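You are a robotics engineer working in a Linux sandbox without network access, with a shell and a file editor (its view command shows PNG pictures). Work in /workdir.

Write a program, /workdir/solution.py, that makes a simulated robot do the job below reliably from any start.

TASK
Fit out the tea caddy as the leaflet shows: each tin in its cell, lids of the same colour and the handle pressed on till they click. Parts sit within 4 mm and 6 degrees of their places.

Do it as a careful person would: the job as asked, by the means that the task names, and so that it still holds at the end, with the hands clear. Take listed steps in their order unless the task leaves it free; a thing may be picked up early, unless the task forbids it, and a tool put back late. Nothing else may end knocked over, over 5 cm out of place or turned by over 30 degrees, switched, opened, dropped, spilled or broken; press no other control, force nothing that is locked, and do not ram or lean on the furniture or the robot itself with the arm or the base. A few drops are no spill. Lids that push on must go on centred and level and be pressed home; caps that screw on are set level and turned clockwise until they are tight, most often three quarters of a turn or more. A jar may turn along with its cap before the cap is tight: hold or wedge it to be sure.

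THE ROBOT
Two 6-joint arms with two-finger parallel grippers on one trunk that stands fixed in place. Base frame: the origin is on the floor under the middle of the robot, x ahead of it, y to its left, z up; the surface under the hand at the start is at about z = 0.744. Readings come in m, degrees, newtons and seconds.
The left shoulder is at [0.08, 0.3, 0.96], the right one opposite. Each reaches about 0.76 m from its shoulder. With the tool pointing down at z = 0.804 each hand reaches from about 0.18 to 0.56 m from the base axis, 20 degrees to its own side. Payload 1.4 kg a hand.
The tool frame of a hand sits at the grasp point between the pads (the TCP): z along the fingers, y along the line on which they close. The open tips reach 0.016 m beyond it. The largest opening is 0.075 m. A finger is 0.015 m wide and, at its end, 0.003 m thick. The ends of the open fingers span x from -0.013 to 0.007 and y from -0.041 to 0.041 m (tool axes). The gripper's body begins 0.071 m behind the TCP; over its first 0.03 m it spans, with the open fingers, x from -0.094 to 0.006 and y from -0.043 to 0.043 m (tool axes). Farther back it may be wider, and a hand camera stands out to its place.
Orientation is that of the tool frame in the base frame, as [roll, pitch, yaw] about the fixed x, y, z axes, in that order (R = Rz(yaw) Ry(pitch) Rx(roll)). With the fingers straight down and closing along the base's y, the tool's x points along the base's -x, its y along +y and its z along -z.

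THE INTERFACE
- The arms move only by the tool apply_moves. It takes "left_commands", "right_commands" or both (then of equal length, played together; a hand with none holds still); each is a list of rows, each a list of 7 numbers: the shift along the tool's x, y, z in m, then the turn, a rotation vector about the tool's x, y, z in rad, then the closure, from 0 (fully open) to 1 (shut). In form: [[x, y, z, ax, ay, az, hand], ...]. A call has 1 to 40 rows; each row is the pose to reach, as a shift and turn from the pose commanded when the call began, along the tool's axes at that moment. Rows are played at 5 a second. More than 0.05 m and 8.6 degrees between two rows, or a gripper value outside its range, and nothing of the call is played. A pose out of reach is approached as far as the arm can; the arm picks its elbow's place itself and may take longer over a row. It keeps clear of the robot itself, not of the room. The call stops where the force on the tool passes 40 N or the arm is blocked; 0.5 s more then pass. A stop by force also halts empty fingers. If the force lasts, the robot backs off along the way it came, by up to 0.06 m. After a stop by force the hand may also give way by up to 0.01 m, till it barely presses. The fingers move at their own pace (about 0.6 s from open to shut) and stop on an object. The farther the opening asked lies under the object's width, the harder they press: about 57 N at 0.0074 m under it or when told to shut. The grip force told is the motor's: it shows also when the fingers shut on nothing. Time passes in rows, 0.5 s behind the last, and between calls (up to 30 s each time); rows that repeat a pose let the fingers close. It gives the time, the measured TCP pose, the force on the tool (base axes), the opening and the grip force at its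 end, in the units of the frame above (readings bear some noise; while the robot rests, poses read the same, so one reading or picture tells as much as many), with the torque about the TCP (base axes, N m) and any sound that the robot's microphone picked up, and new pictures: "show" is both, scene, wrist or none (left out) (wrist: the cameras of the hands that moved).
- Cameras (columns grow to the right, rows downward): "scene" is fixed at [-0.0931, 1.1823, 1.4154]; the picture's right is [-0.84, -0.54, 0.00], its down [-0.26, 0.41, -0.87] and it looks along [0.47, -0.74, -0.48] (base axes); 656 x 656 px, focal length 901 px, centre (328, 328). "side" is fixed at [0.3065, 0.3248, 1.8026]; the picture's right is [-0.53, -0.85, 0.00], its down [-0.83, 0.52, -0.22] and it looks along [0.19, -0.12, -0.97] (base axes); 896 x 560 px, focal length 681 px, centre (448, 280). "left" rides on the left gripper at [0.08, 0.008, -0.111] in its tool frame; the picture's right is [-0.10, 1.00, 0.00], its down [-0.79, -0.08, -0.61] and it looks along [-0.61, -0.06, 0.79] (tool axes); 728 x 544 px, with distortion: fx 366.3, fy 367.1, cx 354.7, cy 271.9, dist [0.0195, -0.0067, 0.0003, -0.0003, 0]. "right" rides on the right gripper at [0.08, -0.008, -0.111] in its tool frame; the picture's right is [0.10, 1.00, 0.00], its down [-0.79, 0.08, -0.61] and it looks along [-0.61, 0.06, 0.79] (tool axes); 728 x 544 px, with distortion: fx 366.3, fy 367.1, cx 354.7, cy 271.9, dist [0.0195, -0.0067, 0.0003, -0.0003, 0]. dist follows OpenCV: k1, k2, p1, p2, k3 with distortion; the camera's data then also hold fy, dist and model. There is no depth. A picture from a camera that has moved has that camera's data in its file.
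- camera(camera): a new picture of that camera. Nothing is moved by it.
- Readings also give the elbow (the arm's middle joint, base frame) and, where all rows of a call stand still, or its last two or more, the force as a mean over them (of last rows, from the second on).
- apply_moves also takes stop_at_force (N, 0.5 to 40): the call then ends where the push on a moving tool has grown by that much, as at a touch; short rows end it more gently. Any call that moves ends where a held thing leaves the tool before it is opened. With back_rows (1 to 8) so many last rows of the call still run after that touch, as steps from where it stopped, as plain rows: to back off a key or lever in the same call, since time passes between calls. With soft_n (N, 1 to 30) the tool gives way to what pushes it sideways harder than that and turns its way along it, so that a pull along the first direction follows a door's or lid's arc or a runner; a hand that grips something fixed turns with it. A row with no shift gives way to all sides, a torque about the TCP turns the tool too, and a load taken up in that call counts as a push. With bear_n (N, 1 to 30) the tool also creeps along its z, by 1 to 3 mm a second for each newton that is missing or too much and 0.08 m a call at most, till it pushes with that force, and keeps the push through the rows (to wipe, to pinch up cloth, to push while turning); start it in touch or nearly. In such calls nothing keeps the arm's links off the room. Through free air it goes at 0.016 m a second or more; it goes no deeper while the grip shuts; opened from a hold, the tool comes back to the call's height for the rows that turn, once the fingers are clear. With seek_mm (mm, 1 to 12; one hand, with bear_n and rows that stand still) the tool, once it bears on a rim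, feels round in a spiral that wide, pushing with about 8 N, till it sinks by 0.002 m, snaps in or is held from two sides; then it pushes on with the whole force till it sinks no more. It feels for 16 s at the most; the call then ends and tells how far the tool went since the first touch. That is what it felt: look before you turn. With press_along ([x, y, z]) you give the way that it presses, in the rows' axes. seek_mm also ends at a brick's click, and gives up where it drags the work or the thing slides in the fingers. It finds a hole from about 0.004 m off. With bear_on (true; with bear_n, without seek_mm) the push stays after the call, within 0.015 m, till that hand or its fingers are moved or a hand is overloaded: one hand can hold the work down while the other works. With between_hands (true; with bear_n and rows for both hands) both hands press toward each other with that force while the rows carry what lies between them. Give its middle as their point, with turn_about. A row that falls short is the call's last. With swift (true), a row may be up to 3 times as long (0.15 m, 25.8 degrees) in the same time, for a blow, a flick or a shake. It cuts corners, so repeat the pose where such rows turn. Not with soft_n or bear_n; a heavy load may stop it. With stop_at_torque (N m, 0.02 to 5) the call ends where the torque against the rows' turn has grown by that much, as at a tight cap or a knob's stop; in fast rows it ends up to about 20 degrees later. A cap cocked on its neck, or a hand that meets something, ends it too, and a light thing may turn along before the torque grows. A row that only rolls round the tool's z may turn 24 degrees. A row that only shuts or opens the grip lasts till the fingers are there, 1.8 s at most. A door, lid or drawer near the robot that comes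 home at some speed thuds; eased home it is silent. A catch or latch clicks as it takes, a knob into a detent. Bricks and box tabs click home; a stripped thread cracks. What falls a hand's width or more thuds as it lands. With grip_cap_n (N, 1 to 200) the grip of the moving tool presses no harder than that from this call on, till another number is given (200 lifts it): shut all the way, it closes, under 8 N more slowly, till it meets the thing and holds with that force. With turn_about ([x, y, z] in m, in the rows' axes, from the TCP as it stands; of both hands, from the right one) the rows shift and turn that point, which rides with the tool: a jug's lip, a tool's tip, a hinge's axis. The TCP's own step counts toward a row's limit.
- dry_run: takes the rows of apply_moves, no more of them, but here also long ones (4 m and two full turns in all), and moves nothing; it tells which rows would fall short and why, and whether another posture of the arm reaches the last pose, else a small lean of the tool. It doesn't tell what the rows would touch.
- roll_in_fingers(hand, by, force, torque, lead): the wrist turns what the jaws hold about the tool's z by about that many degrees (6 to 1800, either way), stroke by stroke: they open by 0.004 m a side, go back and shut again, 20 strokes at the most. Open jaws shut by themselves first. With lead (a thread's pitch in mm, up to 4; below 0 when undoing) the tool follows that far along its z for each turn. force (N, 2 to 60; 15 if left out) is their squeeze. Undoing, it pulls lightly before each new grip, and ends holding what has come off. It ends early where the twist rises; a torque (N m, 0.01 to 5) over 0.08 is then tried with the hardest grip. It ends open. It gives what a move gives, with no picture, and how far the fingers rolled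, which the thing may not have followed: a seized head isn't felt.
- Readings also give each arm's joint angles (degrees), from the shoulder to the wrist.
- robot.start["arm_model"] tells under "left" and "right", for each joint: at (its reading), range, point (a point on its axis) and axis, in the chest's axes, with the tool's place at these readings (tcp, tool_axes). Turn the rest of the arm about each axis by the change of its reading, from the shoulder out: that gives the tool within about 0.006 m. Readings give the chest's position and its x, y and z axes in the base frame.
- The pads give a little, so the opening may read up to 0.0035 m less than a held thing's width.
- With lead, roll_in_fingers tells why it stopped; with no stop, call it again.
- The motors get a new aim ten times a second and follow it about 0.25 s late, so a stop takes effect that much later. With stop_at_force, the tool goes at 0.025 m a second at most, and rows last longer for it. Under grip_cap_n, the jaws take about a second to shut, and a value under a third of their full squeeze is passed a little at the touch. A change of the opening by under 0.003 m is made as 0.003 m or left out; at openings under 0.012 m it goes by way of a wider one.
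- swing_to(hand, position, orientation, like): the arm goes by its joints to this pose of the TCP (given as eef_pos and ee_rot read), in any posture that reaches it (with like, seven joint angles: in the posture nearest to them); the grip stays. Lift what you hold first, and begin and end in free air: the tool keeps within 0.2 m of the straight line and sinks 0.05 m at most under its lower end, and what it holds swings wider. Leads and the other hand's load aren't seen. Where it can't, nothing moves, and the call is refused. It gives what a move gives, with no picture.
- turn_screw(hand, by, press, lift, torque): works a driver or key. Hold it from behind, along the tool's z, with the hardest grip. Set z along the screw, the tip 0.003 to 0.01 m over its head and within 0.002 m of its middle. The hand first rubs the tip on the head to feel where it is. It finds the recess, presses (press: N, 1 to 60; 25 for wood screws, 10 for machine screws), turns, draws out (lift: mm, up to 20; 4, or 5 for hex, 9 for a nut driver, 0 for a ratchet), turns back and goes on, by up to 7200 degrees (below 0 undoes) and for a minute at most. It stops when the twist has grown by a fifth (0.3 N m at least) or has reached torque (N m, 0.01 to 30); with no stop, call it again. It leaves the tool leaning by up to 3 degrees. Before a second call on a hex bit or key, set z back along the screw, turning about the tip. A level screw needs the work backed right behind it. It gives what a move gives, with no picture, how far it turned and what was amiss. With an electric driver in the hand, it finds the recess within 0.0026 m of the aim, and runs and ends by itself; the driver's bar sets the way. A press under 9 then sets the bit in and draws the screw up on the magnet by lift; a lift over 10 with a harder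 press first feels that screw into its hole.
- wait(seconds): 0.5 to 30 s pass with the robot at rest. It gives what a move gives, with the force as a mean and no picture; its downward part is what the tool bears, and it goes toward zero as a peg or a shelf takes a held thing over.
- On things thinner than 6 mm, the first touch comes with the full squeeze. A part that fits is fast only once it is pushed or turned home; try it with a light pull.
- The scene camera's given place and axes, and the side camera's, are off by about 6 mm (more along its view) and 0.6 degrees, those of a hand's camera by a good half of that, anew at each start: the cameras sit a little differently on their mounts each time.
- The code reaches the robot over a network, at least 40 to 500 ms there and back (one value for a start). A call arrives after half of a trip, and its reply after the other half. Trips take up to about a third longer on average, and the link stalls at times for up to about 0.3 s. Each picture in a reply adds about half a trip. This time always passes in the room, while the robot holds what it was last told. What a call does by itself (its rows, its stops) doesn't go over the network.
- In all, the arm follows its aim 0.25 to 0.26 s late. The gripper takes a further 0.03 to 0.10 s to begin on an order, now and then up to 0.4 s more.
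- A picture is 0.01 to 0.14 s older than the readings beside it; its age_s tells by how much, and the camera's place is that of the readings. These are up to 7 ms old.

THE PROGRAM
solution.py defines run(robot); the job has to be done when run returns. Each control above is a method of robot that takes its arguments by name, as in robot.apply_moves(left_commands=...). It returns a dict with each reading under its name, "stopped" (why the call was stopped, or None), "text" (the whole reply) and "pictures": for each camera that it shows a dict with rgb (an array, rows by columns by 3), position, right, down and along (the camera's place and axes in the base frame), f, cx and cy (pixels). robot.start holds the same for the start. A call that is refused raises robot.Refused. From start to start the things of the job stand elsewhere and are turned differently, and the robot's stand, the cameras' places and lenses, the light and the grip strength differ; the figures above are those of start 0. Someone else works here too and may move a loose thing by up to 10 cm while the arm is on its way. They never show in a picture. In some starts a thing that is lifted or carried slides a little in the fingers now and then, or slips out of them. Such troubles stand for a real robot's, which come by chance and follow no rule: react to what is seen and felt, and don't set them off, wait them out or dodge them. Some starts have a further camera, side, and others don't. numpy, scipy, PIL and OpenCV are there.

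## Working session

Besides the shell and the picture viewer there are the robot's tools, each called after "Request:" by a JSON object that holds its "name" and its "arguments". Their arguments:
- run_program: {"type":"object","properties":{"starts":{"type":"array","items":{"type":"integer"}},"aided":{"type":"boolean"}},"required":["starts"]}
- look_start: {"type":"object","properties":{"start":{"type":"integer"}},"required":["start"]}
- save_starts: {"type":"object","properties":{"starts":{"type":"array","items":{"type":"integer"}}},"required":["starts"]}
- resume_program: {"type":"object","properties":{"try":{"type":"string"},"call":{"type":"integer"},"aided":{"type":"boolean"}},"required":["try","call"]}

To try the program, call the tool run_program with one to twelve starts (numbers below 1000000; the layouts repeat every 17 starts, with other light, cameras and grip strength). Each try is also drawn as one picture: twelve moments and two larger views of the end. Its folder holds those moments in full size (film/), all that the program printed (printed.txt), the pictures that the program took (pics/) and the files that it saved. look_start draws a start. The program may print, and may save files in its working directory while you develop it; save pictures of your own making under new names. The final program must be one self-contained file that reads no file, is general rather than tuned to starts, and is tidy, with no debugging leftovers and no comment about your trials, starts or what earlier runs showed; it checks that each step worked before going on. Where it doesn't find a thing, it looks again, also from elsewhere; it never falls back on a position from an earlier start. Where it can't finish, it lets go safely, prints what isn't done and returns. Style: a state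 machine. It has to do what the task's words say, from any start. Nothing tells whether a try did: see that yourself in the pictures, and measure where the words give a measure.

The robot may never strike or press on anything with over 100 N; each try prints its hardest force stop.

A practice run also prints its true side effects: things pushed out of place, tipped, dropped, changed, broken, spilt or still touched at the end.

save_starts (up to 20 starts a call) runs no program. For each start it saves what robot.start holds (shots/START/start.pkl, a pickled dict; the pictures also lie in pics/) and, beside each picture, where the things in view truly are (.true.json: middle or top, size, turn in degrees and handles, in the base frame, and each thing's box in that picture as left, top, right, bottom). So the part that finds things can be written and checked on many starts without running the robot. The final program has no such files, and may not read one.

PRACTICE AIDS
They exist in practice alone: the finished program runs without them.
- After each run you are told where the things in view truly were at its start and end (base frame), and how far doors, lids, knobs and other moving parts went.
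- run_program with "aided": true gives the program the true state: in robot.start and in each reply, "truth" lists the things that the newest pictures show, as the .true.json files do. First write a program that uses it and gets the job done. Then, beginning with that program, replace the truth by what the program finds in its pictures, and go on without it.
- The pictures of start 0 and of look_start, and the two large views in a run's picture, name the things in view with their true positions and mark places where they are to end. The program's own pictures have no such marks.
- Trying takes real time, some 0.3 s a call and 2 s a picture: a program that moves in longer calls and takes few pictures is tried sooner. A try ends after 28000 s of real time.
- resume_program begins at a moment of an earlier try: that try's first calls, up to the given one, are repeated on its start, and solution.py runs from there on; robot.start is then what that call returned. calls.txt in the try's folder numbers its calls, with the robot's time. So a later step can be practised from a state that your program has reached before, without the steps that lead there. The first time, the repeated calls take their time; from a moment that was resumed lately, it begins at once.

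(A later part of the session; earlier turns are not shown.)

```bash
cd /workdir && cat src/e_lookout.py src/f_arms.py
```

```text
# ---------------------------------------------------------------- finding things

MOUNT_DOUBT, FIXED_CAMERA_DOUBT = spread(2.5, 2.5, 3, 0.35, 0.35, 0.35), spread(6, 6, 10, 0.6, 0.6, 0.6)
TABLE_HEIGHT, TABLE_DOUBT = 742.0, spread(z=8)
SLOT_PLAY = spread(0.7, 0.4, 0.1, 1.2, 0.05, 0.3)
ON_TABLE = ("caddy", "rack", *LIDS, *TINS)


def painted(picture, shape, poses):
    """For poses before the camera: which paint spots face it, have their colour, and have that colour around them."""
    tests = []
    for colour, spots in shape.paint.items():
        facing = shape.distance(spots + 4 * unit(inv(poses)[..., None, :3, 3] - spots)) > 1.9
        around = spots + 25 * unit((spots - shape.middle) * (1, 1, 0))
        tests.append([facing, *(picture.has_colour(colour, picture.project(carry(poses, points)))
                                for points in (spots, around))])
    return np.concatenate(tests, -1)


class Lookout:
    """Keeps the world in step with the pictures, and finds the things that are new or have moved."""

    def __init__(self, world):
        self.world = world
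        self.sightings = dict.fromkeys(SHAPES, 0)
        self.label_votes = 0.0
        world.put("table", None, shift(z=TABLE_HEIGHT), TABLE_DOUBT)

    def study(self, picture, wanted=()):
        """Takes in a picture and returns the things seen in it."""
        world = self.world
        self.calibrate(picture)
        seen, doubted = self.confirm(picture, [name for name in SHAPES if name in world.bodies])
        if len(doubted) > max(2, len(seen)) and picture.hand:
            world.loosen(picture.hand + " offset", np.diag((0.4 * OFFSET_DOUBT) ** 2))
        more, doubted = self.confirm(picture, doubted)
        seen += more
        for name in SHAPES:
            if doubted.get(name, 1) < 0.45:
                self.sightings[name] = 0
            loose = name in ON_TABLE and (name not in world.bodies or world.bodies[name].parent == "table")
            if loose and name not in seen and (name in doubted or name in wanted or not self.sightings[name]):
                seen += [name] * self.search(picture, name)
        if "caddy" in seen:
            self.read_label(picture)
        return seen

    def calibrate(self, picture):
        world, hand = self.world, picture.hand
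        if picture.camera not in world.bodies:
            if hand:
                mount = inv(forward(hand, world.stance[hand][0])) @ picture.told_pose
                world.put(picture.camera, hand, mount, MOUNT_DOUBT)
            else:
                world.put(picture.camera, None, picture.told_pose, FIXED_CAMERA_DOUBT)
        if hand:
            match = world.match(picture, hand + " gripper")
            if match.score > 0.65 and match.surprise < 30:
                world.absorb(picture, hand + " gripper", match)

    def paint(self, picture, name, match, trust):
        """The share of the paint in sight that has its colour; with little in sight, the trust counts."""
        facing, coloured, _ = painted(picture, SHAPES[name], match.pose)
        spots = carry(self.world.pose(picture.camera) @ match.pose, np.vstack([*SHAPES[name].paint.values()]))
        facing &= self.world.in_sight(picture, spots, name)
        return ((facing & coloured).sum() + 4 * trust) / (facing.sum() + 4)

    def confirm(self, picture, names):
        """The things seen where expected, and the scores of those that fit badly although in plain view."""
        seen, doubted = [], {}
        for name in names:
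            match = self.world.match(picture, name)
            plausible = match.score and match.surprise < 30 and self.paint(picture, name, match, 1) > 0.4
            if plausible and match.score > 0.6 and match.share > 0.25:
                self.world.absorb(picture, name, match)
                self.sightings[name] += 1
                seen.append(name)
            elif match.share > 0.6:
                doubted[name] = match.score * plausible
        return seen, doubted

    def candidates(self, picture, name):
        """Poses on the table at which the picture has the thing's colours."""
        shape, camera = SHAPES[name], self.world.relation("table", picture.camera)[0]
        colour, spots = next(iter(shape.paint.items()))
        pixels = grid(*(range(0, size, 3) for size in picture.size))
        pixels = pixels[picture.has_colour(colour, pixels)]
        if len(pixels) < 8:
            return []
        rays = rotate(camera, picture.rays(RANDOM.permutation(pixels)[:400]))
        rays = rays[rays[:, 2] < -0.1]
        places = camera[:3, 3] + rays * (spots[:, 2].mean() - camera[2, 3]) / rays[:, 2:]
        turning = 0 if shape.rings else 1 / shape.radius
        places[:, 2] = RANDOM.uniform(-np.pi, np.pi, len(places)) * shape.radius
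        for width in shape.radius * np.array([0.3, 0.15, 0.08, 0.04, 0]):
            if not len(places):
                return []
            poses = shift(*places[:, :2].T) @ turn("z", places[:, 2] * turning)
            facing, coloured, around = painted(picture, shape, inv(camera) @ poses)
            scores, kept = (facing & coloured).sum(1) / (facing.sum(1) + 2) - 0.7 * around.mean(1), []
            while len(kept) < 4 and scores.max() > (0.15 if width else 0.4):
                kept.append(scores.argmax())
                scores[norm((places - places[kept[-1]]) * (1, 1, turning > 0), axis=1) < shape.radius] = 0
            places = np.repeat(places[kept], 50, 0)
            places += width * RANDOM.normal(size=places.shape) * (np.arange(len(places)) % 50 > 0)[:, None]
        return poses[kept]

    def search(self, picture, name):
        world, found = self.world, []
        yaw = 0 if SHAPES[name].rings else 1
        for pose in self.candidates(picture, name):
            if name == "caddy" and name in world.bodies and pose[:3, 0] @ world.pose(name)[:3, 0] < 0:
                pose = pose @ turn("z", np.pi)
            trial = world.copy()
            self.place(trial, name, pose, spread(5, 5, yaw=4 * yaw))
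            match = trial.match(picture, name)
            if match.score > 0.68 and match.share > 0.55 and self.paint(picture, name, match, 0) > 0.55:
                trial.absorb(picture, name, match)
                riders = [trial.match(picture, part) for part, body in trial.bodies.items() if body.parent == name]
                scores = [rider.score for rider in (match, *riders) if rider.share > 0.4]
                if min(scores) > 0.4:
                    found.append((np.mean(scores), pose, match))
        if found:
            _, pose, match = max(found, key=lambda entry: entry[0])
            self.place(world, name, pose, spread(60, 60, yaw=30 * yaw))
            world.absorb(picture, name, match)
            self.sightings[name] = 1
        return bool(found)

    @staticmethod
    def place(world, name, pose, covariance):
        world.put(name, "table", pose, covariance, SHAPES[name])
        for part, slot in RACKED.items():
            if name == "rack" and part not in world.bodies:
                world.put(part, name, shift(0, slot, RACK_FLOOR), SLOT_PLAY, SHAPES[part])

    def read_label(self, picture):
        """Votes on whether the leaf label is on the wall that is taken for the caddy's front."""
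        for side in SIDES:
            spots = LABEL * (1, side, 1)
            if self.world.in_sight(picture, carry(self.world.pose("caddy"), spots)).all():
                pixels = picture.project(carry(self.world.relation(picture.camera, "caddy")[0], spots))
                if np.linalg.svd(pixels - pixels.mean(0))[1][1] > 10:
                    self.label_votes += side * (0.6 - picture.has_colour("wood", pixels).mean())


class Ground:
    """A map that tells bare table from its edge and from things that aren't part of the job."""
    STEP, CORNER, SIZE = 10, np.array([0, -900]), (110, 180)

    def __init__(self):
        self.cells = self.CORNER + self.STEP * grid(*map(range, self.SIZE))
        self.views, self.votes = np.zeros((2, len(self.cells)))
        self.reaches, self.heights = np.zeros((2, *self.SIZE))

    def study(self, world, picture):
        points = carry(world.pose("table"), np.c_[self.cells, np.ones(len(self.cells))])
        gap = world.clearance(points, [name for name in ON_TABLE if name in world.bodies], 80)
        seen = world.in_sight(picture, points)
        known = seen & (gap > 15) & (gap < 60)
        if known.sum() > 100:
            pixels = picture.project(carry(inv(world.pose(picture.camera)), points))
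            red, green, blue = np.log(picture.read(cv2.blur(picture.rgb, (3, 3)), pixels[None])[0] + 3.0).T
            blueness, redness, brightness = (v - np.median(v[known]) for v in (blue - green, red - green, green))
            bare = (blueness > -0.09) & (blueness < 0.2) & (np.abs(redness) < 0.15) & (brightness > -0.6)
            self.views += seen | (gap < 10)
            self.votes += (seen & bare) | (gap < 10)

    def finish(self, world):
        """Draws the maps; beyond the things' own outline, nothing is taken for table."""
        bare = ((self.votes > 0.35 * self.views) & (self.votes > 1)).reshape(self.SIZE)
        bare = cv2.medianBlur(bare.astype(np.uint8), 3)
        taken = (np.maximum.accumulate(bare) > bare) & (self.views > 1).reshape(self.SIZE)
        taken = cv2.morphologyEx(taken.astype(np.uint8), cv2.MORPH_OPEN, np.ones((3, 3)))
        self.heights = taken * np.minimum(40 + 1.6 * self.STEP * cv2.distanceTransform(taken, cv2.DIST_L2, 3), 260)
        corners = [carry(world.pose(name), SHAPES[name].solids[0]) for name in ON_TABLE if name in world.bodies]
        planes = ConvexHull(np.vstack([*corners, *SHOULDER.values()])[:, :2]).equations
        bare &= (self.cells @ planes[:, :2].T + planes[:, 2] < 20).all(1).reshape(self.SIZE)
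        self.reaches = self.STEP * cv2.distanceTransform(bare, cv2.DIST_L2, 3)

    def at(self, image, points):
        cell = np.clip(np.round((points[..., :2] - self.CORNER) / self.STEP), 0, np.subtract(self.SIZE, 1))
        return image[tuple(np.moveaxis(cell.astype(int), -1, 0))]

    def room(self, points):
        """How far the bare table reaches around each point."""
        return self.at(self.reaches, points)

    def clutter(self, points):
        """The likely height of whatever else stands at each point."""
        return self.at(self.heights, points)


# ---------------------------------------------------------------- moving the arms

FRICTION, FRICTION_PER_LEVER = np.array([[0.41, 0.1, 0.5, 0.72, 0.95, 0.76], [0, 1.35, 0.8, 2.5, 0, 0]]) * DEG
STIFFNESS = np.array([80, 80, 80, 10, 10, 10]) * 1000.0
WIDE_OPEN = 75.0
ROW_SHIFT, ROW_TURN, ROWS = 42.0, 7.5 * DEG, 40


class Setback(Exception):
    """A step didn't go as planned."""


def between(*postures):
    """A dense path through the postures."""
    legs = [np.linspace(a, b, 2 + int(np.abs(b - a).max() / (1.5 * DEG)))[1:] for a, b in zip(postures, postures[1:])]
    return np.vstack([postures[0], *legs])


def row_lengths(hand, path):
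    """Each step's length, as a share of the longest row."""
    tools = forward(hand, path)
    steps = to_vector(inv(tools[:-1]) @ tools[1:])
    return np.max([norm(steps[:, :3], axis=1) / ROW_SHIFT, norm(steps[:, 3:], axis=1) / ROW_TURN,
                   np.abs(np.diff(path, axis=0)).max(1) / (1.5 * ROW_TURN)], 0) + 1e-9


def paced(hand, path, speed):
    """Rows along a dense path that start and end gently."""
    along = np.r_[0, np.cumsum(row_lengths(hand, path))] / speed
    count = int(along[-1]) + 3
    pace = np.minimum(np.minimum(np.arange(1, count + 1), np.arange(count, 0, -1)), 3)
    return np.array([np.interp(np.cumsum(pace) / pace.sum() * along[-1], along, angles) for angles in path.T]).T


class Arms:
    """Drives the soft joints, leading each by as much as its friction holds it back."""

    def __init__(self, robot):
        self.robot, self.reply = robot, robot.start
        self.world = World(self.read_stance())
        self.command = {hand: self.joints(hand) for hand in HANDS}
        self.closure = {hand: 0.0 for hand in HANDS}
        self.bias = {hand: np.zeros(6) for hand in HANDS}
        self.extra_friction = {hand: np.zeros(6) for hand in HANDS}

    def read_stance(self):
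        return {hand: (read_joints(self.reply, hand), round(self.reply[hand + "_width"] * 1000, 1)) for hand in HANDS}

    def joints(self, hand):
        return self.world.stance[hand][0]

    def opening(self, hand):
        return self.world.stance[hand][1]

    def note(self, reply):
        self.reply = reply
        self.world.take_stance(self.read_stance())

    def play(self, commands, hold=0, **options):
        """Sends rows of commanded joint angles and holds the last."""
        count = max(map(len, commands.values())) + hold
        for first in range(0, count, ROWS):
            rows, ends = {}, {}
            for hand, path in commands.items():
                part = np.array(path)[np.minimum(np.arange(first, min(first + ROWS, count)), len(path) - 1)]
                part = np.clip(part, LOWEST - 2.5 * DEG, HIGHEST + 2.5 * DEG)
                steps = to_vector(inv(forward(hand, self.command[hand])) @ forward(hand, part))
                rows[hand + "_commands"] = [[*step[:3] / 1000, *step[3:], self.closure[hand]] for step in steps]
                ends[hand] = part[-1]
            self.note(self.robot.apply_moves(**{key: np.array(value).tolist() for key, value in rows.items()}, **options))
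            self.command.update(ends)
            if self.reply["stopped"]:
                self.command.update({hand: self.joints(hand) for hand in commands})
                raise Setback(self.reply["stopped"])

    def pictures(self, *hands):
        self.play({hand: [self.command[hand]] for hand in hands}, show="wrist")
        return [Picture(hand, self.reply["pictures"][hand]) for hand in hands]

    def friction(self, hand, joints):
        return FRICTION + self.extra_friction[hand] + FRICTION_PER_LEVER * np.abs(World.levers(hand, joints))

    def follow(self, paths, speed=1.0, hold=1, learn=False):
        """Moves along dense paths of joint readings; in free air, the lag that is left tunes the lead."""
        commands, sides = {}, {}
        for hand, path in paths.items():
            side = [np.zeros(6)]
            for step in np.diff(path, axis=0):
                side.append(np.clip(side[-1] + step / (0.05 * DEG), -1, 1))
            led = path + self.bias[hand] + side * self.friction(hand, path)
            commands[hand], sides[hand] = paced(hand, np.vstack([self.command[hand], led[1:]]), speed), side[-1]
        self.play(commands, hold)
        for hand, path in paths.items():
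            if learn:
                lag = np.clip(path[-1] - self.joints(hand), -0.6 * DEG, 0.6 * DEG)
                lag *= (path[-1] - path[max(0, len(path) - 6)]) * sides[hand] > 0.5 * DEG
                self.bias[hand] += 0.25 * lag
                self.extra_friction[hand] += 0.25 * lag * sides[hand]

    def line(self, hand, tool):
        """The path on which the tool goes straight to a pose."""
        start = self.world.pose(hand)
        motion = to_vector(inv(start) @ tool)
        shares = np.linspace(0, 1, 2 + int(norm(motion[:3]) / 6))[1:, None]
        path = self.world.joints_for(hand, start @ to_pose(shares * motion))
        side = np.sign(path[-1] - (path[-2] if len(path) > 1 else self.joints(hand)))
        path += shares * (self.world.slack[hand] + side * BACKLASH)
        if leeway(path[-1]) < -3.5 * DEG:
            raise Setback("out of reach")
        return np.vstack([self.joints(hand), path])

    def go(self, hand, tool, speed=0.3, **options):
        self.follow({hand: self.line(hand, tool)}, speed, **options)

    def set_opening(self, hand, opening):
        """Takes effect with the hand's next rows."""
        self.closure[hand] = float(np.clip(1 - opening / WIDE_OPEN, 0, 1))

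    def work_fingers(self, hand, opening):
        self.set_opening(hand, opening)
        self.play({hand: [self.command[hand]]}, hold=3)

    def lead_for(self, hand, point, force):
        """How far the command has to lead the joints for the hand to exert a force at a point."""
        tool, joints = self.world.pose(hand), self.joints(hand)
        force = rotate(inv(tool), np.array(force, float))
        wrench = np.r_[force, np.cross(carry(inv(tool), [point])[0], force)]
        lead = jacobian(hand, joints).T @ wrench / STIFFNESS
        return self.bias[hand] + lead + np.clip(lead / (0.5 * DEG), -1, 1) * self.friction(hand, joints)

    def push(self, hand, point, force):
        command = self.joints(hand) + self.lead_for(hand, point, force)
        self.play({hand: paced(hand, between(self.command[hand], command), 0.4)}, hold=2)
```

```bash
cd /workdir && cat src/g_planner.py src/j_job.py dev/tail.py dev/mk.sh dev/x1.py
```

```text
# ---------------------------------------------------------------- planning

DOWN = np.diag([-1.0, 1, -1, 1])
PAD_POINT = np.array([2.0, 0, 9])
FINGER_END = np.array([(7, 0, 15.9), (-3.9, 0, 15.9), (-16.7, 0, 2.1)])
TRUNK = Shape([box((-100, 125), 420, (830, 895))])


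def slanted(tilt):
    """The tool pointing down, with its fingers swung by the tilt towards x."""
    return turn("y", -np.asarray(tilt, float)) @ DOWN


def stand_by(hand, bearing, out, height, yaw=0, tilt=0, roll=0):
    """A posture high over the table, given about the shoulder in degrees and millimetres."""
    place = shift(*SHOULDER[hand]) @ turn("z", bearing * DEG) @ shift(out, 0, height)
    return inverse(hand, place @ turn("z", yaw * DEG) @ slanted(tilt * DEG) @ turn("x", roll * DEG))


REST = {"left": stand_by("left", 25, 200, 30), "right": stand_by("right", -20, 200, 30)}


def finger_probes(opening):
    """Points on the fingers, and the margins that they are to keep."""
    depths = np.array([15.9, 12, 8, 3, -3, -11, -20, -30, -42, -54, -68])
    back = np.interp(-depths, (-15.9, -2.1, 35, 53), (-3.9, -16.7, -50, -96))
    thick = np.interp(-depths, (-15.9, 0, 11, 54), (2.9, 5.6, 7.6, 25))
    points = np.vstack([np.c_[7 + share * (back - 7), side * (opening / 2 + layer * thick), depths]
                        for share, layer in ((0, 0), (0, 1), (0.5, 1), (1, 1), (1, 0)) for side in SIDES])
    points = np.vstack([points, grid((7, -45, -96), (-43, -20, 0, 20, 43), (-66, -84))])
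    return points, 0.05 * (15.9 - points[:, 2])


def hand_clearance(world, hand, joints, opening, ignoring=(), load=None):
    """For each posture, the least room around the arm and what it holds, and the points that were tried."""
    tool = world.tool_at(hand, joints)
    points, margins = finger_probes(opening)
    if load:
        outline = carry(world.bodies[load].pose, SHAPES[load].fixed_edges[::3, :3])
        points, margins = np.vstack([points, outline]), np.r_[margins, np.zeros(len(outline))]
    centres, radii = spheres(hand, joints + world.joint_error(hand, joints), ARM_SPHERES[4:])
    points = np.concatenate([carry(tool, points), carry(world.base_error(hand), centres)], -2)
    names = [name for name in SHAPES if name in world.bodies and name not in (*ignoring, load)]
    gaps = np.minimum(world.clearance(points, names, 60), points[..., 2] - world.pose("table")[2, 3])
    gaps = np.minimum(gaps, TRUNK.distance(points))
    return (gaps - np.r_[margins, radii]).min(-1), points


def posture_cost(joints):
    """Grows as a joint nears its limit or the elbow straightens."""
    room = np.minimum(leeway(joints), (joints[..., 2] - LOWEST[2]) / 2.5) / DEG
    return np.where(room > 0.5, 6 * np.exp(-np.abs(room) / 3), np.inf)


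@dataclass
class Handling:
    """How a kind of part is gripped: its width and the choice of tilts, offsets and fingertip heights."""
    width: float
    opening: float
    tilts: range
    offsets: tuple
    heights: tuple
    spins: int
    lift: float

    @cached_property
    def choices(self):
        return grid(self.tilts, self.offsets, self.heights).T

    @cached_property
    def grips(self):
        tilt, offset, height = self.choices
        tools = slanted(tilt * DEG) @ shift(*-PAD_POINT)
        return shift(offset, 0, height - carry(tools, FINGER_END)[..., 2].min(1)) @ tools

    @cached_property
    def costs(self):
        tilt, offset, height = self.choices
        return (tilt / 40) ** 2 + (offset / 50) ** 2 + (height - min(self.heights)) / 15

    @cached_property
    def turns(self):
        return turn("z", np.arange(self.spins) * 2 * np.pi / self.spins)


HANDLING = {
    DIVIDERS[0]: Handling(5, 22, range(-30, 51, 5), (-60, -48, -12, 0, 12, 48, 60), (22,), 2, 52),
    **dict.fromkeys(DIVIDERS[1:], Handling(5, 22, range(-30, 51, 5), (-34, -27, -20, 20, 27, 34), (23,), 2, 52)),
    **dict.fromkeys(TINS, Handling(50, 72, range(-16, 81, 6), (0,), (46, 52), 36, 52)),
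    **dict.fromkeys(LIDS, Handling(52, 72, range(-16, 75, 5), (0,), (3,), 36, 28)),
    "handle": Handling(19, 40, range(-30, 51, 5), (-30, -15, 0, 15, 30), (GRIP_HEIGHT - 12,), 2, 40)}


class Planner:
    """Finds postures and paths that keep clear of everything known."""

    def __init__(self, world, ground):
        self.world, self.ground = world, ground

    def load(self, hand):
        return next((name for name in HANDLING if name in self.world.bodies
                     and self.world.bodies[name].parent == hand), None)

    def crowding(self, hand, joints, opening, ignoring=(), load=None):
        """A cost for each posture that grows as the hand nears something."""
        gap, points = hand_clearance(self.world, hand, joints, opening, ignoring, load)
        clutter = (self.ground.clutter(points) + self.world.pose("table")[2, 3] - points[..., 2]).max(-1)
        return np.where(gap > 0.3, 6 * np.exp(-np.abs(gap) / 2.5), np.inf) + np.maximum(clutter, 0) / 5

    def pose_costs(self, hand, tools, opening, lift, ignoring=()):
        """The cost of coming straight down to each of these poses of the tool."""
        costs = np.zeros(tools.shape[:-2])
        for height in (0, lift, lift / 2):
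            alive = np.isfinite(costs)
            joints = self.world.joints_for(hand, shift(z=height) @ tools[alive])
            cost = posture_cost(joints)
            if np.isfinite(cost).any():
                cost[np.isfinite(cost)] += self.crowding(hand, joints[np.isfinite(cost)], opening, ignoring)
            costs[alive] = np.maximum(costs[alive], cost)
        return costs

    def arm_gap(self, hand, joints, other_joints):
        (own, own_radii), (other, other_radii) = (spheres(name, angles, ARM_SPHERES + HAND_SPHERES)
                                                  for name, angles in ((hand, joints), (OTHER[hand], other_joints)))
        return (norm(own[..., None, :] - other, axis=-1) - own_radii[:, None] - other_radii).min((-1, -2))

    def levelled(self, hand, path):
        """The path with the wrist turned so that a load leans no more than at its ends."""
        tools = forward(hand, path)
        up = unit(np.linspace(tools[0, 2, :3], tools[-1, 2, :3], len(path)))
        twist = np.cross(up, tools[:, 2, :3])
        pivot = shift(*inv(FLANGE)[:3, 3])
        turned = inverse(hand, tools @ pivot @ to_pose(np.c_[0 * twist, twist]) @ inv(pivot))
        return np.clip(turned, np.minimum(LOWEST, path), np.maximum(HIGHEST, path))

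    def route(self, hand, goal, opening):
        """A low path to a posture that has room all the way."""
        start, load = self.world.stance[hand][0], self.load(hand)
        best, best_cost = None, np.inf
        for height, drawn_in in product((0, 30, 60, 100, 150, 220), (False, True)):
            first, last = raised(start, max(0, height - self.lead(hand, start, goal))), \
                raised(goal, max(0, height - self.lead(hand, goal, start)))
            detour = [np.r_[end[0], REST[hand][1:4], end[4:]] for end in (first, last)] if drawn_in else []
            across = between(first, *detour, last)
            path = np.vstack([between(start, first)[:-1], self.levelled(hand, across) if load else across,
                              between(last, goal)[1:]])
            gap, points = hand_clearance(self.world, hand, path, opening, load=load)
            clutter = (self.ground.clutter(points) + self.world.pose("table")[2, 3] - points[..., 2]).max(-1)
            gap = np.minimum(gap, self.arm_gap(hand, path, self.world.stance[OTHER[hand]][0]))
            away = [norm(points[..., :2] - points[end, :, :2], axis=-1).max(1) for end in (0, -1)]
            wanted = np.minimum(16, np.minimum(gap[0] + 0.2 * away[0], gap[-1] + 0.2 * away[1]) - 2)
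            cost = (height / 50 + 3 * drawn_in + 2 * max(0, (wanted - gap).max())
                    + max(0, clutter.max() - max(clutter[0], clutter[-1], -15)) / 4)
            if cost < best_cost and gap.min() > min(3, gap[0] - 2, gap[-1] - 2):
                best, best_cost = path, cost
            if best_cost < height / 50 + 0.5:
                break
        if best is None:
            raise Setback("no free path")
        return best

    @staticmethod
    def lead(hand, joints, other):
        """How much higher the tool is in the one posture than in the other."""
        return max(0, forward(hand, joints)[2, 3] - forward(hand, other)[2, 3])

    def viewpoint(self, hand, picture, points, others):
        """A posture from which the hand's camera sees the points, clear of the other arm in each of its postures."""
        world, count, middle = self.world, 1500, points.mean(0)
        bearing = np.arctan2(*(middle - SHOULDER[hand])[1::-1]) + RANDOM.uniform(-1.5, 1.5, count)
        distance = RANDOM.uniform(220, 420, count)
        aim = to_pose(np.c_[np.zeros((count, 3)), RANDOM.uniform((-0.55, 0.15, -1), (0.55, 0.6, 1), (count, 3))])
        tools = (shift(*middle) @ turn("z", bearing) @ slanted(RANDOM.uniform(0.2, 1.15, count)) @ shift(z=-distance)
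                 @ aim @ shift(*-world.bodies[picture.camera].pose[:3, 3]))
        joints = world.joints_for(hand, tools)
        good = leeway(joints) > 5 * DEG
        for other in others:
            good[good] = self.arm_gap(hand, joints[good], other) > 35
        good[good] = self.crowding(hand, joints[good], 10) < 0.002
        trial, best, best_score = world.copy(), None, -np.inf
        for posture, far in list(zip(joints[good], distance[good]))[:60]:
            trial.stance.update({hand: (posture, 0), OTHER[hand]: (others[-1], 0)})
            score = trial.in_sight(picture, points).mean() - far / 1000
            if score > best_score:
                best, best_score = posture, score
        return best


# ---------------------------------------------------------------- the job

SURVEY = ((0, 0, 220, 40, 0, -5, 0), (32, 42, 260, 50, -15, 8, 8), (-10, 10, 300, 40, 25, 15, -10),
          (-42, -32, 260, 50, 15, 8, -8))
LID_SEAT, HANDLE_SEAT = 60.0, 24.0


class Job:
    def __init__(self, robot):
        self.robot, self.arms = robot, Arms(robot)
        self.world, self.ground = self.arms.world, Ground()
        self.lookout, self.planner = Lookout(self.world), Planner(self.world, self.ground)
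        self.lenses = {}

    def study(self, pictures, wanted=(), mapping=False):
        seen = set()
        for picture in pictures:
            seen.update(self.lookout.study(picture, wanted))
            self.lenses[picture.hand] = picture
            if mapping:
                self.ground.study(self.world, picture)
        return seen

    def look(self, *hands, **options):
        return self.study(self.arms.pictures(*hands), **options)

    def travel(self, hand, goal, speed=1.0):
        if np.abs(goal - self.arms.joints(hand)).max() > 1.5 * DEG:
            opening = max(self.arms.opening(hand), (1 - self.arms.closure[hand]) * WIDE_OPEN)
            self.arms.follow({hand: self.planner.route(hand, goal, opening)}, speed, learn=not self.planner.load(hand))

    def survey(self):
        pictures = self.robot.start["pictures"]
        self.study([Picture(name, pictures[name]) for name in sorted(pictures, reverse=True)], mapping=True)
        for hand in HANDS:
            self.arms.set_opening(hand, 8)
        for *bearings, out, height, yaw, tilt, roll in SURVEY:
            self.arms.follow({hand: between(self.arms.joints(hand), stand_by(hand, bearing, out, height, yaw, tilt, roll))
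                              for hand, bearing in zip(HANDS, bearings)}, learn=True)
            self.look(*HANDS, mapping=True)
        self.ground.finish(self.world)
        if self.lookout.label_votes < 0:
            self.world.put("caddy", "table", self.world.bodies["caddy"].pose @ turn("z", np.pi), spread(2, 2, yaw=1))


# ================================================================ dev only
import pickle as _pk, time as _tm, traceback as _tb, sys as _sys
np.set_printoptions(precision=1, suppress=True, linewidth=200)
_LOG = []; _N = [0]; _TXT = []; _J = []
def say(*a):
    _TXT.append('[%d] ' % _N[0] + ' '.join(('%.2f' % x) if isinstance(x, float) else str(x) for x in a))
class _Spy:
    def __init__(s, r): s._r = r; s.start = r.start; s.Refused = r.Refused; s._rec('start', {}, r.start)
    def _rec(s, f, kw, rep):
        rep = dict(rep); rep['pictures'] = {c: {k: v for k, v in d.items() if k != 'rgb'} for c, d in (rep.get('pictures') or {}).items()}
        _LOG.append(dict(n=_N[0], f=f, kw=kw, r=rep))
    def __getattr__(s, f):
        def call(*a, **kw):
            _snap()
            _N[0] += 1; rep = getattr(s._r, f)(*a, **kw); s._rec(f, kw, rep)
            snd = [l for l in rep['text'].split('\n') if 'sound' in l or 'click' in l or 'thud' in l]
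            if rep.get('stopped') or snd: say('REPLY', rep.get('stopped'), snd)
            if _N[0] % 25 == 0: _dump()
            return rep
        return call
def _snap():
    if _J:
        j = _J[0]; w = j.world
        _LOG[-1].update(cmd=dict(j.arms.command), poses={n: w.pose(n) for n in [*w.bodies, *HANDS]}, parents={n: b.parent for n, b in w.bodies.items()})
def _dump():
    _pk.dump(_LOG, open('log.pkl', 'wb')); open('log.txt', 'w').write('\n'.join(_TXT) + '\n')
def run(robot):
    job = Job(_Spy(robot)); _J.append(job)
    try: main(job)
    except Exception: say(_tb.format_exc()); print(_tb.format_exc()[-300:])
    finally: _snap(); _dump()
#!/bin/bash
cd /workdir; cat src/[a-y]_*.py "$@" > solution.py; python -m py_compile solution.py && wc -l solution.py
def drag(j, h, name, T, op, N, d, dist, mu, down=-3):
    w, A = j.world, j.arms
    pts = finger_probes(op)[0]; tip = pts[carry(T, pts)[:, 2] < carry(T, pts)[:, 2].min() + .3].mean(0)
    A.set_opening(h, op); j.travel(h, w.joints_for(h, shift(z=40) @ T)); j.look(h)
    for z in (8, down): A.go(h, shift(z=z) @ T)
    T = w.pose(h); O = w.pose(name); f = np.array([0, 0, -N]) + d * mu; E = []
    for s in np.arange(0, dist + 1, 10):
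        G = shift(*d * s) @ T; q = w.joints_for(h, G); q0 = w.joints_for(h, shift(*-d * 10) @ G)
        F = rotate(inv(G), f * (1, 1, 1) if s else f * (0, 0, 1)); lead = jacobian(h, q).T @ np.r_[F, np.cross(tip, F)] / STIFFNESS
        A.play({h: paced(h, between(A.command[h], q + lead + A.bias[h] + np.clip((q - q0) / (.2 * DEG), -1, 1) * A.friction(h, q)), .3)}, hold=1)
        e = (carry(G, [tip]) - carry(w.pose(h), [tip]))[0]; E.append((round(float(f @ d), 1), round(float(e @ d), 1), round(float(e[2]), 1)))
        f[:2] += .1 * e[:2]
    went = (carry(w.pose(h), [tip]) - carry(T, [tip]))[0] @ d
    A.push(h, tip, (0, 0, 0)); A.go(h, shift(z=50) @ w.pose(h))
    w.loosen(name, spread(30, 30, yaw=0 if 'lid' in name else 5)); j.look(h, wanted=[name])
    say(name, 'moved %.0f of %.0f' % ((w.pose(name) - O)[:3, 3] @ d, went), E)
def main(j):
    w, A, P = j.world, j.arms, j.planner
    j.survey()
    for h in HANDS: j.travel(h, REST[h])
    for tilt, roll, op, N in ((0, 0, 8, 10), (45, 0, 8, 8), (55, 90, 0, 8), (55, 65, 0, 8), (45, 12, 45, 6), (55, 110, 0, 8)):
        best = []
        for name, h, sg in product(LIDS, HANDS, SIDES):
            if name not in w.bodies: continue
            p = w.pose(name)[:3, 3]; d = unit((SHOULDER[h] - p) * (1, 1, 0))
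            R = turn('z', np.arctan2(-d[1], -d[0])) @ slanted(tilt * DEG) @ turn('z', sg * roll * DEG)
            pts = carry(R, finger_probes(op)[0]); T = shift(*(p + (0, 0, LID_HEIGHT + 1.5) - 5 * d - pts[pts[:, 2] < pts[:, 2].min() + .3].mean(0))) @ R
            if j.ground.room(p + 20 * d) > 40: best.append((P.pose_costs(h, T[None], op, 40)[0] + abs(norm(p - SHOULDER[h]) - 650) / 100, name, h, T, d))
        c, name, h, T, d = min(best, key=lambda b: b[0]); say(tilt, roll, op, N, h, float(c), w.joints_for(h, T) / DEG)
        try:
            if np.isfinite(c): drag(j, h, name, T, op, N, d, 20, .35 * N); j.travel(h, REST[h])
        except Setback as e: say('SETBACK', e)
    h = 'right'; R = w.pose('rack'); H = Handling(0, 70, range(25, 46, 5), (-66,), (30,), 1, 40)
    T = R @ turn('z', np.pi / 2) @ H.grips; c = P.pose_costs(h, T, 70, 40); say(c)
    drag(j, h, 'rack', T[c.argmin()], 70, 0, -R[:3, 1], 80, 1, 0); j.travel(h, REST[h])
```

```bash
cd /workdir && cat dev/fake.py dev/lib.py dev/util.py dev/lay.py dev/tfind.py; ls runs; ls v | head -50; ls shots/0 shots/0/pics; cat shots/0/pics/*scene.true.json | head -80
```

```text
"""kinematic stand-in for the robot, perception stubbed with the saved truth"""
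import sys; sys.path.insert(0,'/workdir/dev')
import util,numpy as np
G={};exec(compile(open('/workdir/solution.py').read(),'/workdir/solution.py','exec'),G);globals().update(G)
class Fake:
    class Refused(Exception): pass
    def __init__(s,i):
        s.i=i;s.start=util.start(i);s.T={h:read_tool(s.start,h) for h in HANDS};s.w={h:75. for h in HANDS};s.t=0;s.calls=0;s.q={h:read_joints(s.start,h) for h in HANDS}
    def reply(s):
        r=dict(stopped=None,text='',time_s=s.t,pictures=s.start['pictures'])
        for h in HANDS:
            q=s.q[h];T=forward(h,q);a=q/DEG*([-1,1,1,1,-1,-1] if h=='left' else 1)+[0,0,90,0,90,0]
            r.update({h+'_eef_pos':T[:3,3]/1e3,h+'_ee_rot':Rotation.from_matrix(T[:3,:3]).as_euler('xyz',degrees=True),h+'_joint angles':np.insert(a,2,0),h+'_width':s.w[h]/1e3,h+'_contact_force':[0,0,0]})
        return r
    def swing_to(s,**k): return s.reply()
    def apply_moves(s,**k):
        s.calls+=1
        for h in HANDS:
            R=k.get(h+'_commands')
            if R:
                R=np.array(R);assert len(R)<=40;V=to_pose(np.vstack([np.zeros(6),R[:,:6]*[1e3,1e3,1e3,1,1,1]]));d=to_vector(inv(V[:-1])@V[1:])
                assert norm(d[:,:3],axis=1).max()<50 and norm(d[:,3:],axis=1).max()<8.6*DEG,d
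                for c in inverse(h,s.T[h]@V[1:]):
                    F=FRICTION+FRICTION_PER_LEVER*abs(World.levers(h,s.q[h]));s.q[h]=np.clip(s.q[h],c-F,c+F)
                s.T[h]=s.T[h]@V[-1];s.w[h]=75*(1-R[-1,6]);n=len(R)
        s.t+=n*.2+.8;return s.reply()
def fill(w,L,i):
    th=util.things(i);z=np.mean([t['foot_top_z'][0] for t in th if ' tin' in t['name']])*1e3
    w.put('table',None,shift(z=z),spread())
    for t in th:
        n={'tea caddy':'caddy','long divider':'rack'}.get(t['name']) or (t['name'].split()[0]+(' lid' if 'lid' in t['name'] else ' tin'))
        if n in ON_TABLE: L.place(w,n,shift(*np.array(t['centre'][:2])*1e3)@turn('z',t['yaw']*DEG*(n in('caddy','rack'))),spread())
    for n in w.bodies:
        if n in SHAPES: L.sightings[n]=5
    L.label_votes=5
def stub(i):
    def study(L,p,wanted=()):
        w=L.world
        if 'caddy' not in w.bodies: fill(w,L,i)
        if p.hand and p.camera not in w.bodies: w.put(p.camera,p.hand,inv(forward(p.hand,w.stance[p.hand][0]))@p.told_pose,spread())
        return [n for n in SHAPES if n in w.bodies]
    Lookout.study=study
    def gs(g,w,p): g.views+=1;g.votes+=1
    Ground.study=gs
if __name__=='__main__':
    import os;os.chdir('/tmp');i=int(sys.argv[1]);stub(i);G['run'](Fake(i));print(open('/tmp/log.txt').read())
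import glob,sys,pickle,time
sys.path.insert(0,'/workdir/dev')
import util
from util import things,mont
for _f in sorted(glob.glob('/workdir/src/[a-y]_*.py')): exec(compile(open(_f).read(),_f,'exec'))
np.set_printoptions(precision=2,suppress=True,linewidth=200)
def stance_of(r): return {h:(read_joints(r,h),r[h+'_width']*1e3) for h in HANDS}
def load(path,tags=None):
    out=[];truth={}
    for k,(tag,qc,r) in enumerate(pickle.load(open(path+'/log.pkl','rb'))):
        for t in r.get('truth') or []: truth.setdefault((t['name'],) if 'short' not in t['name'] else (t['name'],tuple(np.round(t['centre'],2))),t)
        if tags and tag not in tags or 'left_width' not in r: continue
        for c,d in (r.get('pictures') or {}).items():
            if 1:
                p=Picture(c,d);p.stance=stance_of(r);p.tag=tag;p.k=k;out.append(p)
    return out,list(truth.values())
def new_world(pics):
    w=World(pics[0].stance)
    for h in HANDS:
        p=next((p for p in pics if p.camera==h+' camera'),None)
        if p: w.put(p.camera,h,inv(forward(h,p.stance[h][0]))@p.told_pose,spread(2.5,2.5,3.5,.35,.35,.35))
    w.put('table',None,shift(z=742),spread(z=7))
    return w
def overlay(w,p,names=None,z=1,g=.8):
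    im=cv2.resize((255*(p.rgb[:,:,::-1]/255)**g).astype(np.uint8),None,fx=z,fy=z,interpolation=cv2.INTER_CUBIC)
    for n,b in list(w.bodies.items()):
        if b.shape and (not names or n in names):
            e,_=w.visible_edges(p,n,np.zeros(6))
            for u in p.project(carry(inv(w.pose(p.camera))@w.pose(n),e[:,:3])): cv2.circle(im,tuple(np.round(((u+.5)*z-.5)*16).astype(int).tolist()),14,(255,0,255) if b.parent in HANDS else (0,255,0),-1,cv2.LINE_AA,4)
    return im
def put_truth(w,truth,only=None):
    for t in truth:
        n=t['name'];c=np.array(t['centre'])*1e3
        if n=='tea caddy':
            if 'caddy' not in w.bodies: w.put('caddy','table',shift(*c[:2])@turn('z',t['yaw']*DEG),spread(.3,.3,yaw=.3),CADDY)
        elif only: pass
        elif 'tea tin' in n: w.put(n.split()[0]+' tin','table',shift(*c[:2]),spread(.3,.3),TIN)
        elif 'tin lid' in n: w.put(n.split()[0]+' lid','table',shift(*c[:2]),spread(.3,.3),LID)
import pickle, json, glob, numpy as np, cv2
def things(i):
    th={}
    for f in glob.glob(f'/workdir/shots/{i}/pics/*.true.json'):
        for t in json.load(open(f))['things']:
            th[(t['name'],tuple(t['centre']))]=t
    return [th[k] for k in sorted(th)]
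def start(i): return pickle.load(open(f'/workdir/shots/{i}/start.pkl','rb'))
def mont(ims,n,w=None,h=None):
    w=w or max(i.shape[1] for i in ims); h=h or max(i.shape[0] for i in ims)
    out=np.zeros((h*((len(ims)+n-1)//n),w*n,3),np.uint8)
    for k,im in enumerate(ims):
        if im.ndim==2: im=cv2.cvtColor(im,cv2.COLOR_GRAY2BGR)
        s=min(w/im.shape[1],h/im.shape[0])
        if s!=1: im=cv2.resize(im,None,fx=s,fy=s,interpolation=cv2.INTER_AREA if s<1 else cv2.INTER_CUBIC)[:h,:w]
        out[(k//n)*h:(k//n)*h+im.shape[0],(k%n)*w:(k%n)*w+im.shape[1]]=im
    return out
def grid(im,x0,z0,s,step=10,big=50):
    for a in range(-1000,1001,step):
        c=int(round((a-x0)*s)); r=int(round((a-z0)*s))
        if not(0<=c<im.shape[1] or 0<=r<im.shape[0]): continue
        col=(0,0,255) if a%big==0 else (0,160,160)
        o=im.copy()
        cv2.line(o,(c,0),(c,im.shape[0]),col,1); cv2.line(o,(0,r),(im.shape[1],r),col,1)
        im=cv2.addWeighted(im,.65,o,.35,0)
        if a%big==0: cv2.putText(im,str(a),(c+2,12),0,.45,(0,0,255),1); cv2.putText(im,str(a),(2,r-2),0,.45,(0,0,255),1)
    return im
import sys; sys.path.insert(0,'/workdir/dev')
from util import *
C={'green':(0,160,0),'red':(0,0,220),'yellow':(0,210,230),'blue':(220,60,0),'orange':(0,130,255),'purple':(160,0,130)}
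ims=[]
for i in range(17):
    s=380;im=np.full((340,470,3),255,np.uint8)
    P=lambda p:(int(270-p[1]*s),int(335-p[0]*s))
    for y in(.3,-.3):
        for r in(.01,.5,.6,.7): cv2.circle(im,P((.06,y)),int(r*s),(200,200,200),1)
    for t in things(i):
        c=np.array(t['centre']);n=t['name'];w=n.split()[0]
        if w in C: cv2.circle(im,P(c),int(.026*s),C[w],-1 if 'tea tin' in n else 2)
        else:
            a=np.radians(t['yaw']);u=np.array([np.cos(a),np.sin(a)]);v=np.array([-u[1],u[0]]);L,W=t['size'][:2]
            cv2.polylines(im,[np.array([P(c[:2]+u*L/2*a+v*W/2*b) for a,b in((1,1),(1,-1),(-1,-1),(-1,1))])],True,(0,70,120),2 if 'caddy' in n else 1)
            if n=='tea caddy': cv2.circle(im,P(c[:2]-v*W/2),4,(0,128,0),-1)
    cv2.putText(im,str(i),(5,25),0,.9,(0,0,0),2);im[:,-1]=0;im[-1]=0;ims.append(im)
cv2.imwrite('/workdir/v/lay.png',mont(ims,4))
import sys; sys.path.insert(0,'/workdir/dev')
from lib import *
def tname(t):
    n=t['name'];return {'tea caddy':'caddy','long divider':'rack'}.get(n) or (n.split()[0]+(' lid' if 'lid' in n else ' tin'))
def report(w,L,truth):
    A=[];B=[];N=[];miss=[]
    for t in truth:
        n=tname(t)
        if n in ON_TABLE and n not in N:
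            if L.sightings[n]: A.append(w.pose(n)[:2,3]);B.append(np.array(t['centre'][:2])*1e3);N.append(n)
            else: miss.append(n)
            if n=='caddy' and L.sightings[n]: lab=np.cos(heading(w.pose(n))-t['yaw']*DEG)*L.label_votes
    A=np.array(A)@[1,1j];B=np.array(B)@[1,1j];ok=abs(A-B)<60;a=A-A[ok].mean();b=B-B[ok].mean();r=(b*a.conj())[ok].sum();e=abs(a*r/abs(r)-b)
    return 'abs %.1f rel %.1f max %.1f %s label %.1f miss %s'%(np.median(abs(A-B)),np.median(e),e.max(),N[e.argmax()],lab if 'caddy' in N else 0,miss)
def mapim(w,G):
    P=G.cells;g=w.clearance(np.c_[P,np.full(len(P),w.pose('table')[2,3]+3)],[n for n in ON_TABLE if n in w.bodies],20)
    im=np.zeros((len(P),3),np.uint8);im[G.bare.ravel()>0]=200;im[G.cluttered(P)]=(0,0,120);im[g<0]=(0,160,0)
    return cv2.resize(im.reshape(*G.SIZE,3)[::-1,::-1],None,fx=2.5,fy=2.5,interpolation=0)
if __name__=='__main__':
  for d in sys.argv[1:]:
    pics,truth=load('runs/'+d,('start','survey'));w=World(pics[0].stance);L=Lookout(w);G=Ground();t0=time.time();c=[]
    for p in pics:
        w.take_stance(p.stance);c.append(p.camera[:2]+str(len(L.study(p))));G.study(w,p)
    print(d,report(w,L,truth),min(L.sightings[n] for n in ON_TABLE),'%.0fs'%(time.time()-t0));cv2.imwrite('/tmp/map_%s.png'%d,mapim(w,G))
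002_start0
003_start13
003_start7
003_start9
004_start0
004_start12
004_start4
004_start9
005_start0
005_start11
005_start14
005_start15
005_start2
005_start9
006_start2
006_start4
007_start2
007_start4
008_start18
008_start20
008_start22
008_start23
008_start27
008_start29
008_start33
008_start9
013_start27
013_start29
013_start9
014_start0
014_start22
a.png
b.png
c.png
lay.png
scene_a.png
scene_b.png
side_a.png
side_b.png
shots/0:
pics
start.pkl

shots/0/pics:
000_left.json
000_left.png
000_left.true.json
000_right.json
000_right.png
000_right.true.json
000_scene.json
000_scene.png
000_scene.true.json
000_side.json
000_side.png
000_side.true.json
{"time_s": 0.0, "things": [{"name": "tea caddy", "centre": [0.527, 0.186, 0.766], "size": [0.21, 0.129, 0.044], "yaw": -84.0, "tilt": 0, "foot_top_z": [0.744, 0.788], "box": [259, 280, 400, 386]}, {"name": "long divider", "centre": [0.655, -0.04, 0.768], "size": [0.178, 0.005, 0.038], "yaw": -87.0, "tilt": 0, "foot_top_z": [0.749, 0.787], "box": [312, 228, 364, 279]}, {"name": "short divider", "centre": [0.575, -0.044, 0.768], "size": [0.119, 0.005, 0.038], "yaw": -87.0, "tilt": 0, "foot_top_z": [0.749, 0.787], "box": [363, 242, 397, 282]}, {"name": "short divider", "centre": [0.615, -0.042, 0.768], "size": [0.119, 0.005, 0.038], "yaw": -87.0, "tilt": 0, "foot_top_z": [0.749, 0.787], "box": [342, 238, 377, 277]}, {"name": "green tea tin", "centre": [0.339, 0.387, 0.779], "size": [0.05, 0.05, 0.071], "yaw": -168.0, "tilt": 0, "foot_top_z": [0.744, 0.815], "box": [356, 392, 399, 463]}, {"name": "red tea tin", "centre": [0.451, 0.381, 0.779], "size": [0.05, 0.05, 0.071], "yaw": 99.0, "tilt": 0, "foot_top_z": [0.744, 0.815], "box": [282, 365, 322, 431]}, {"name": "yellow tea tin", "centre": [0.641, 0.268, 0.779], "size": [0.05, 0.05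, 0.071], "yaw": -166.0, "tilt": 0, "foot_top_z": [0.744, 0.815], "box": [219, 295, 255, 351]}, {"name": "blue tea tin", "centre": [0.653, 0.123, 0.779], "size": [0.05, 0.05, 0.071], "yaw": 71.0, "tilt": 0, "foot_top_z": [0.744, 0.815], "box": [270, 258, 302, 311]}, {"name": "orange tea tin", "centre": [0.385, 0.247, 0.779], "size": [0.05, 0.05, 0.071], "yaw": 168.0, "tilt": 0, "foot_top_z": [0.744, 0.815], "box": [379, 335, 418, 397]}, {"name": "purple tea tin", "centre": [0.548, 0.367, 0.779], "size": [0.05, 0.05, 0.071], "yaw": 20.0, "tilt": 0, "foot_top_z": [0.744, 0.815], "box": [228, 340, 268, 403]}, {"name": "green tin lid", "centre": [0.42, -0.048, 0.751], "size": [0.052, 0.052, 0.014], "yaw": 166.0, "tilt": 0, "foot_top_z": [0.744, 0.758], "box": [449, 284, 481, 306]}, {"name": "red tin lid", "centre": [0.346, 0.524, 0.751], "size": [0.052, 0.052, 0.014], "yaw": -77.0, "tilt": 0, "foot_top_z": [0.744, 0.758], "box": [288, 488, 334, 527]}, {"name": "yellow tin lid", "centre": [0.392, 0.08, 0.751], "size": [0.052, 0.052, 0.014], "yaw": 52.0, "tilt": 0, "foot_top_z": [0.744, 0.758], "box": [429, 320, 463, 344]}, {"name": "blue tin lid", "centre": [0.473, -0.18, 0.751], "size": [0.052, 0.052, 0.014], "yaw": 81.0, "tilt": 0, "foot_top_z": [0.744, 0.758], "box": [454, 250, 483, 269]}, {"name": "orange tin lid", "centre": [0.362, -0.2, 0.751], "size": [0.052, 0.052, 0.014], "yaw": 71.0, "tilt": 0, "foot_top_z": [0.744, 0.758], "box": [518, 260, 549, 279]}, {"name": "purple tin lid", "centre": [0.378, 0.165, 0.751], "size": [0.052, 0.052, 0.014], "yaw": 25.0, "tilt": 0, "foot_top_z": [0.744, 0.758], "box": [417, 346, 448, 373]}]}
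```

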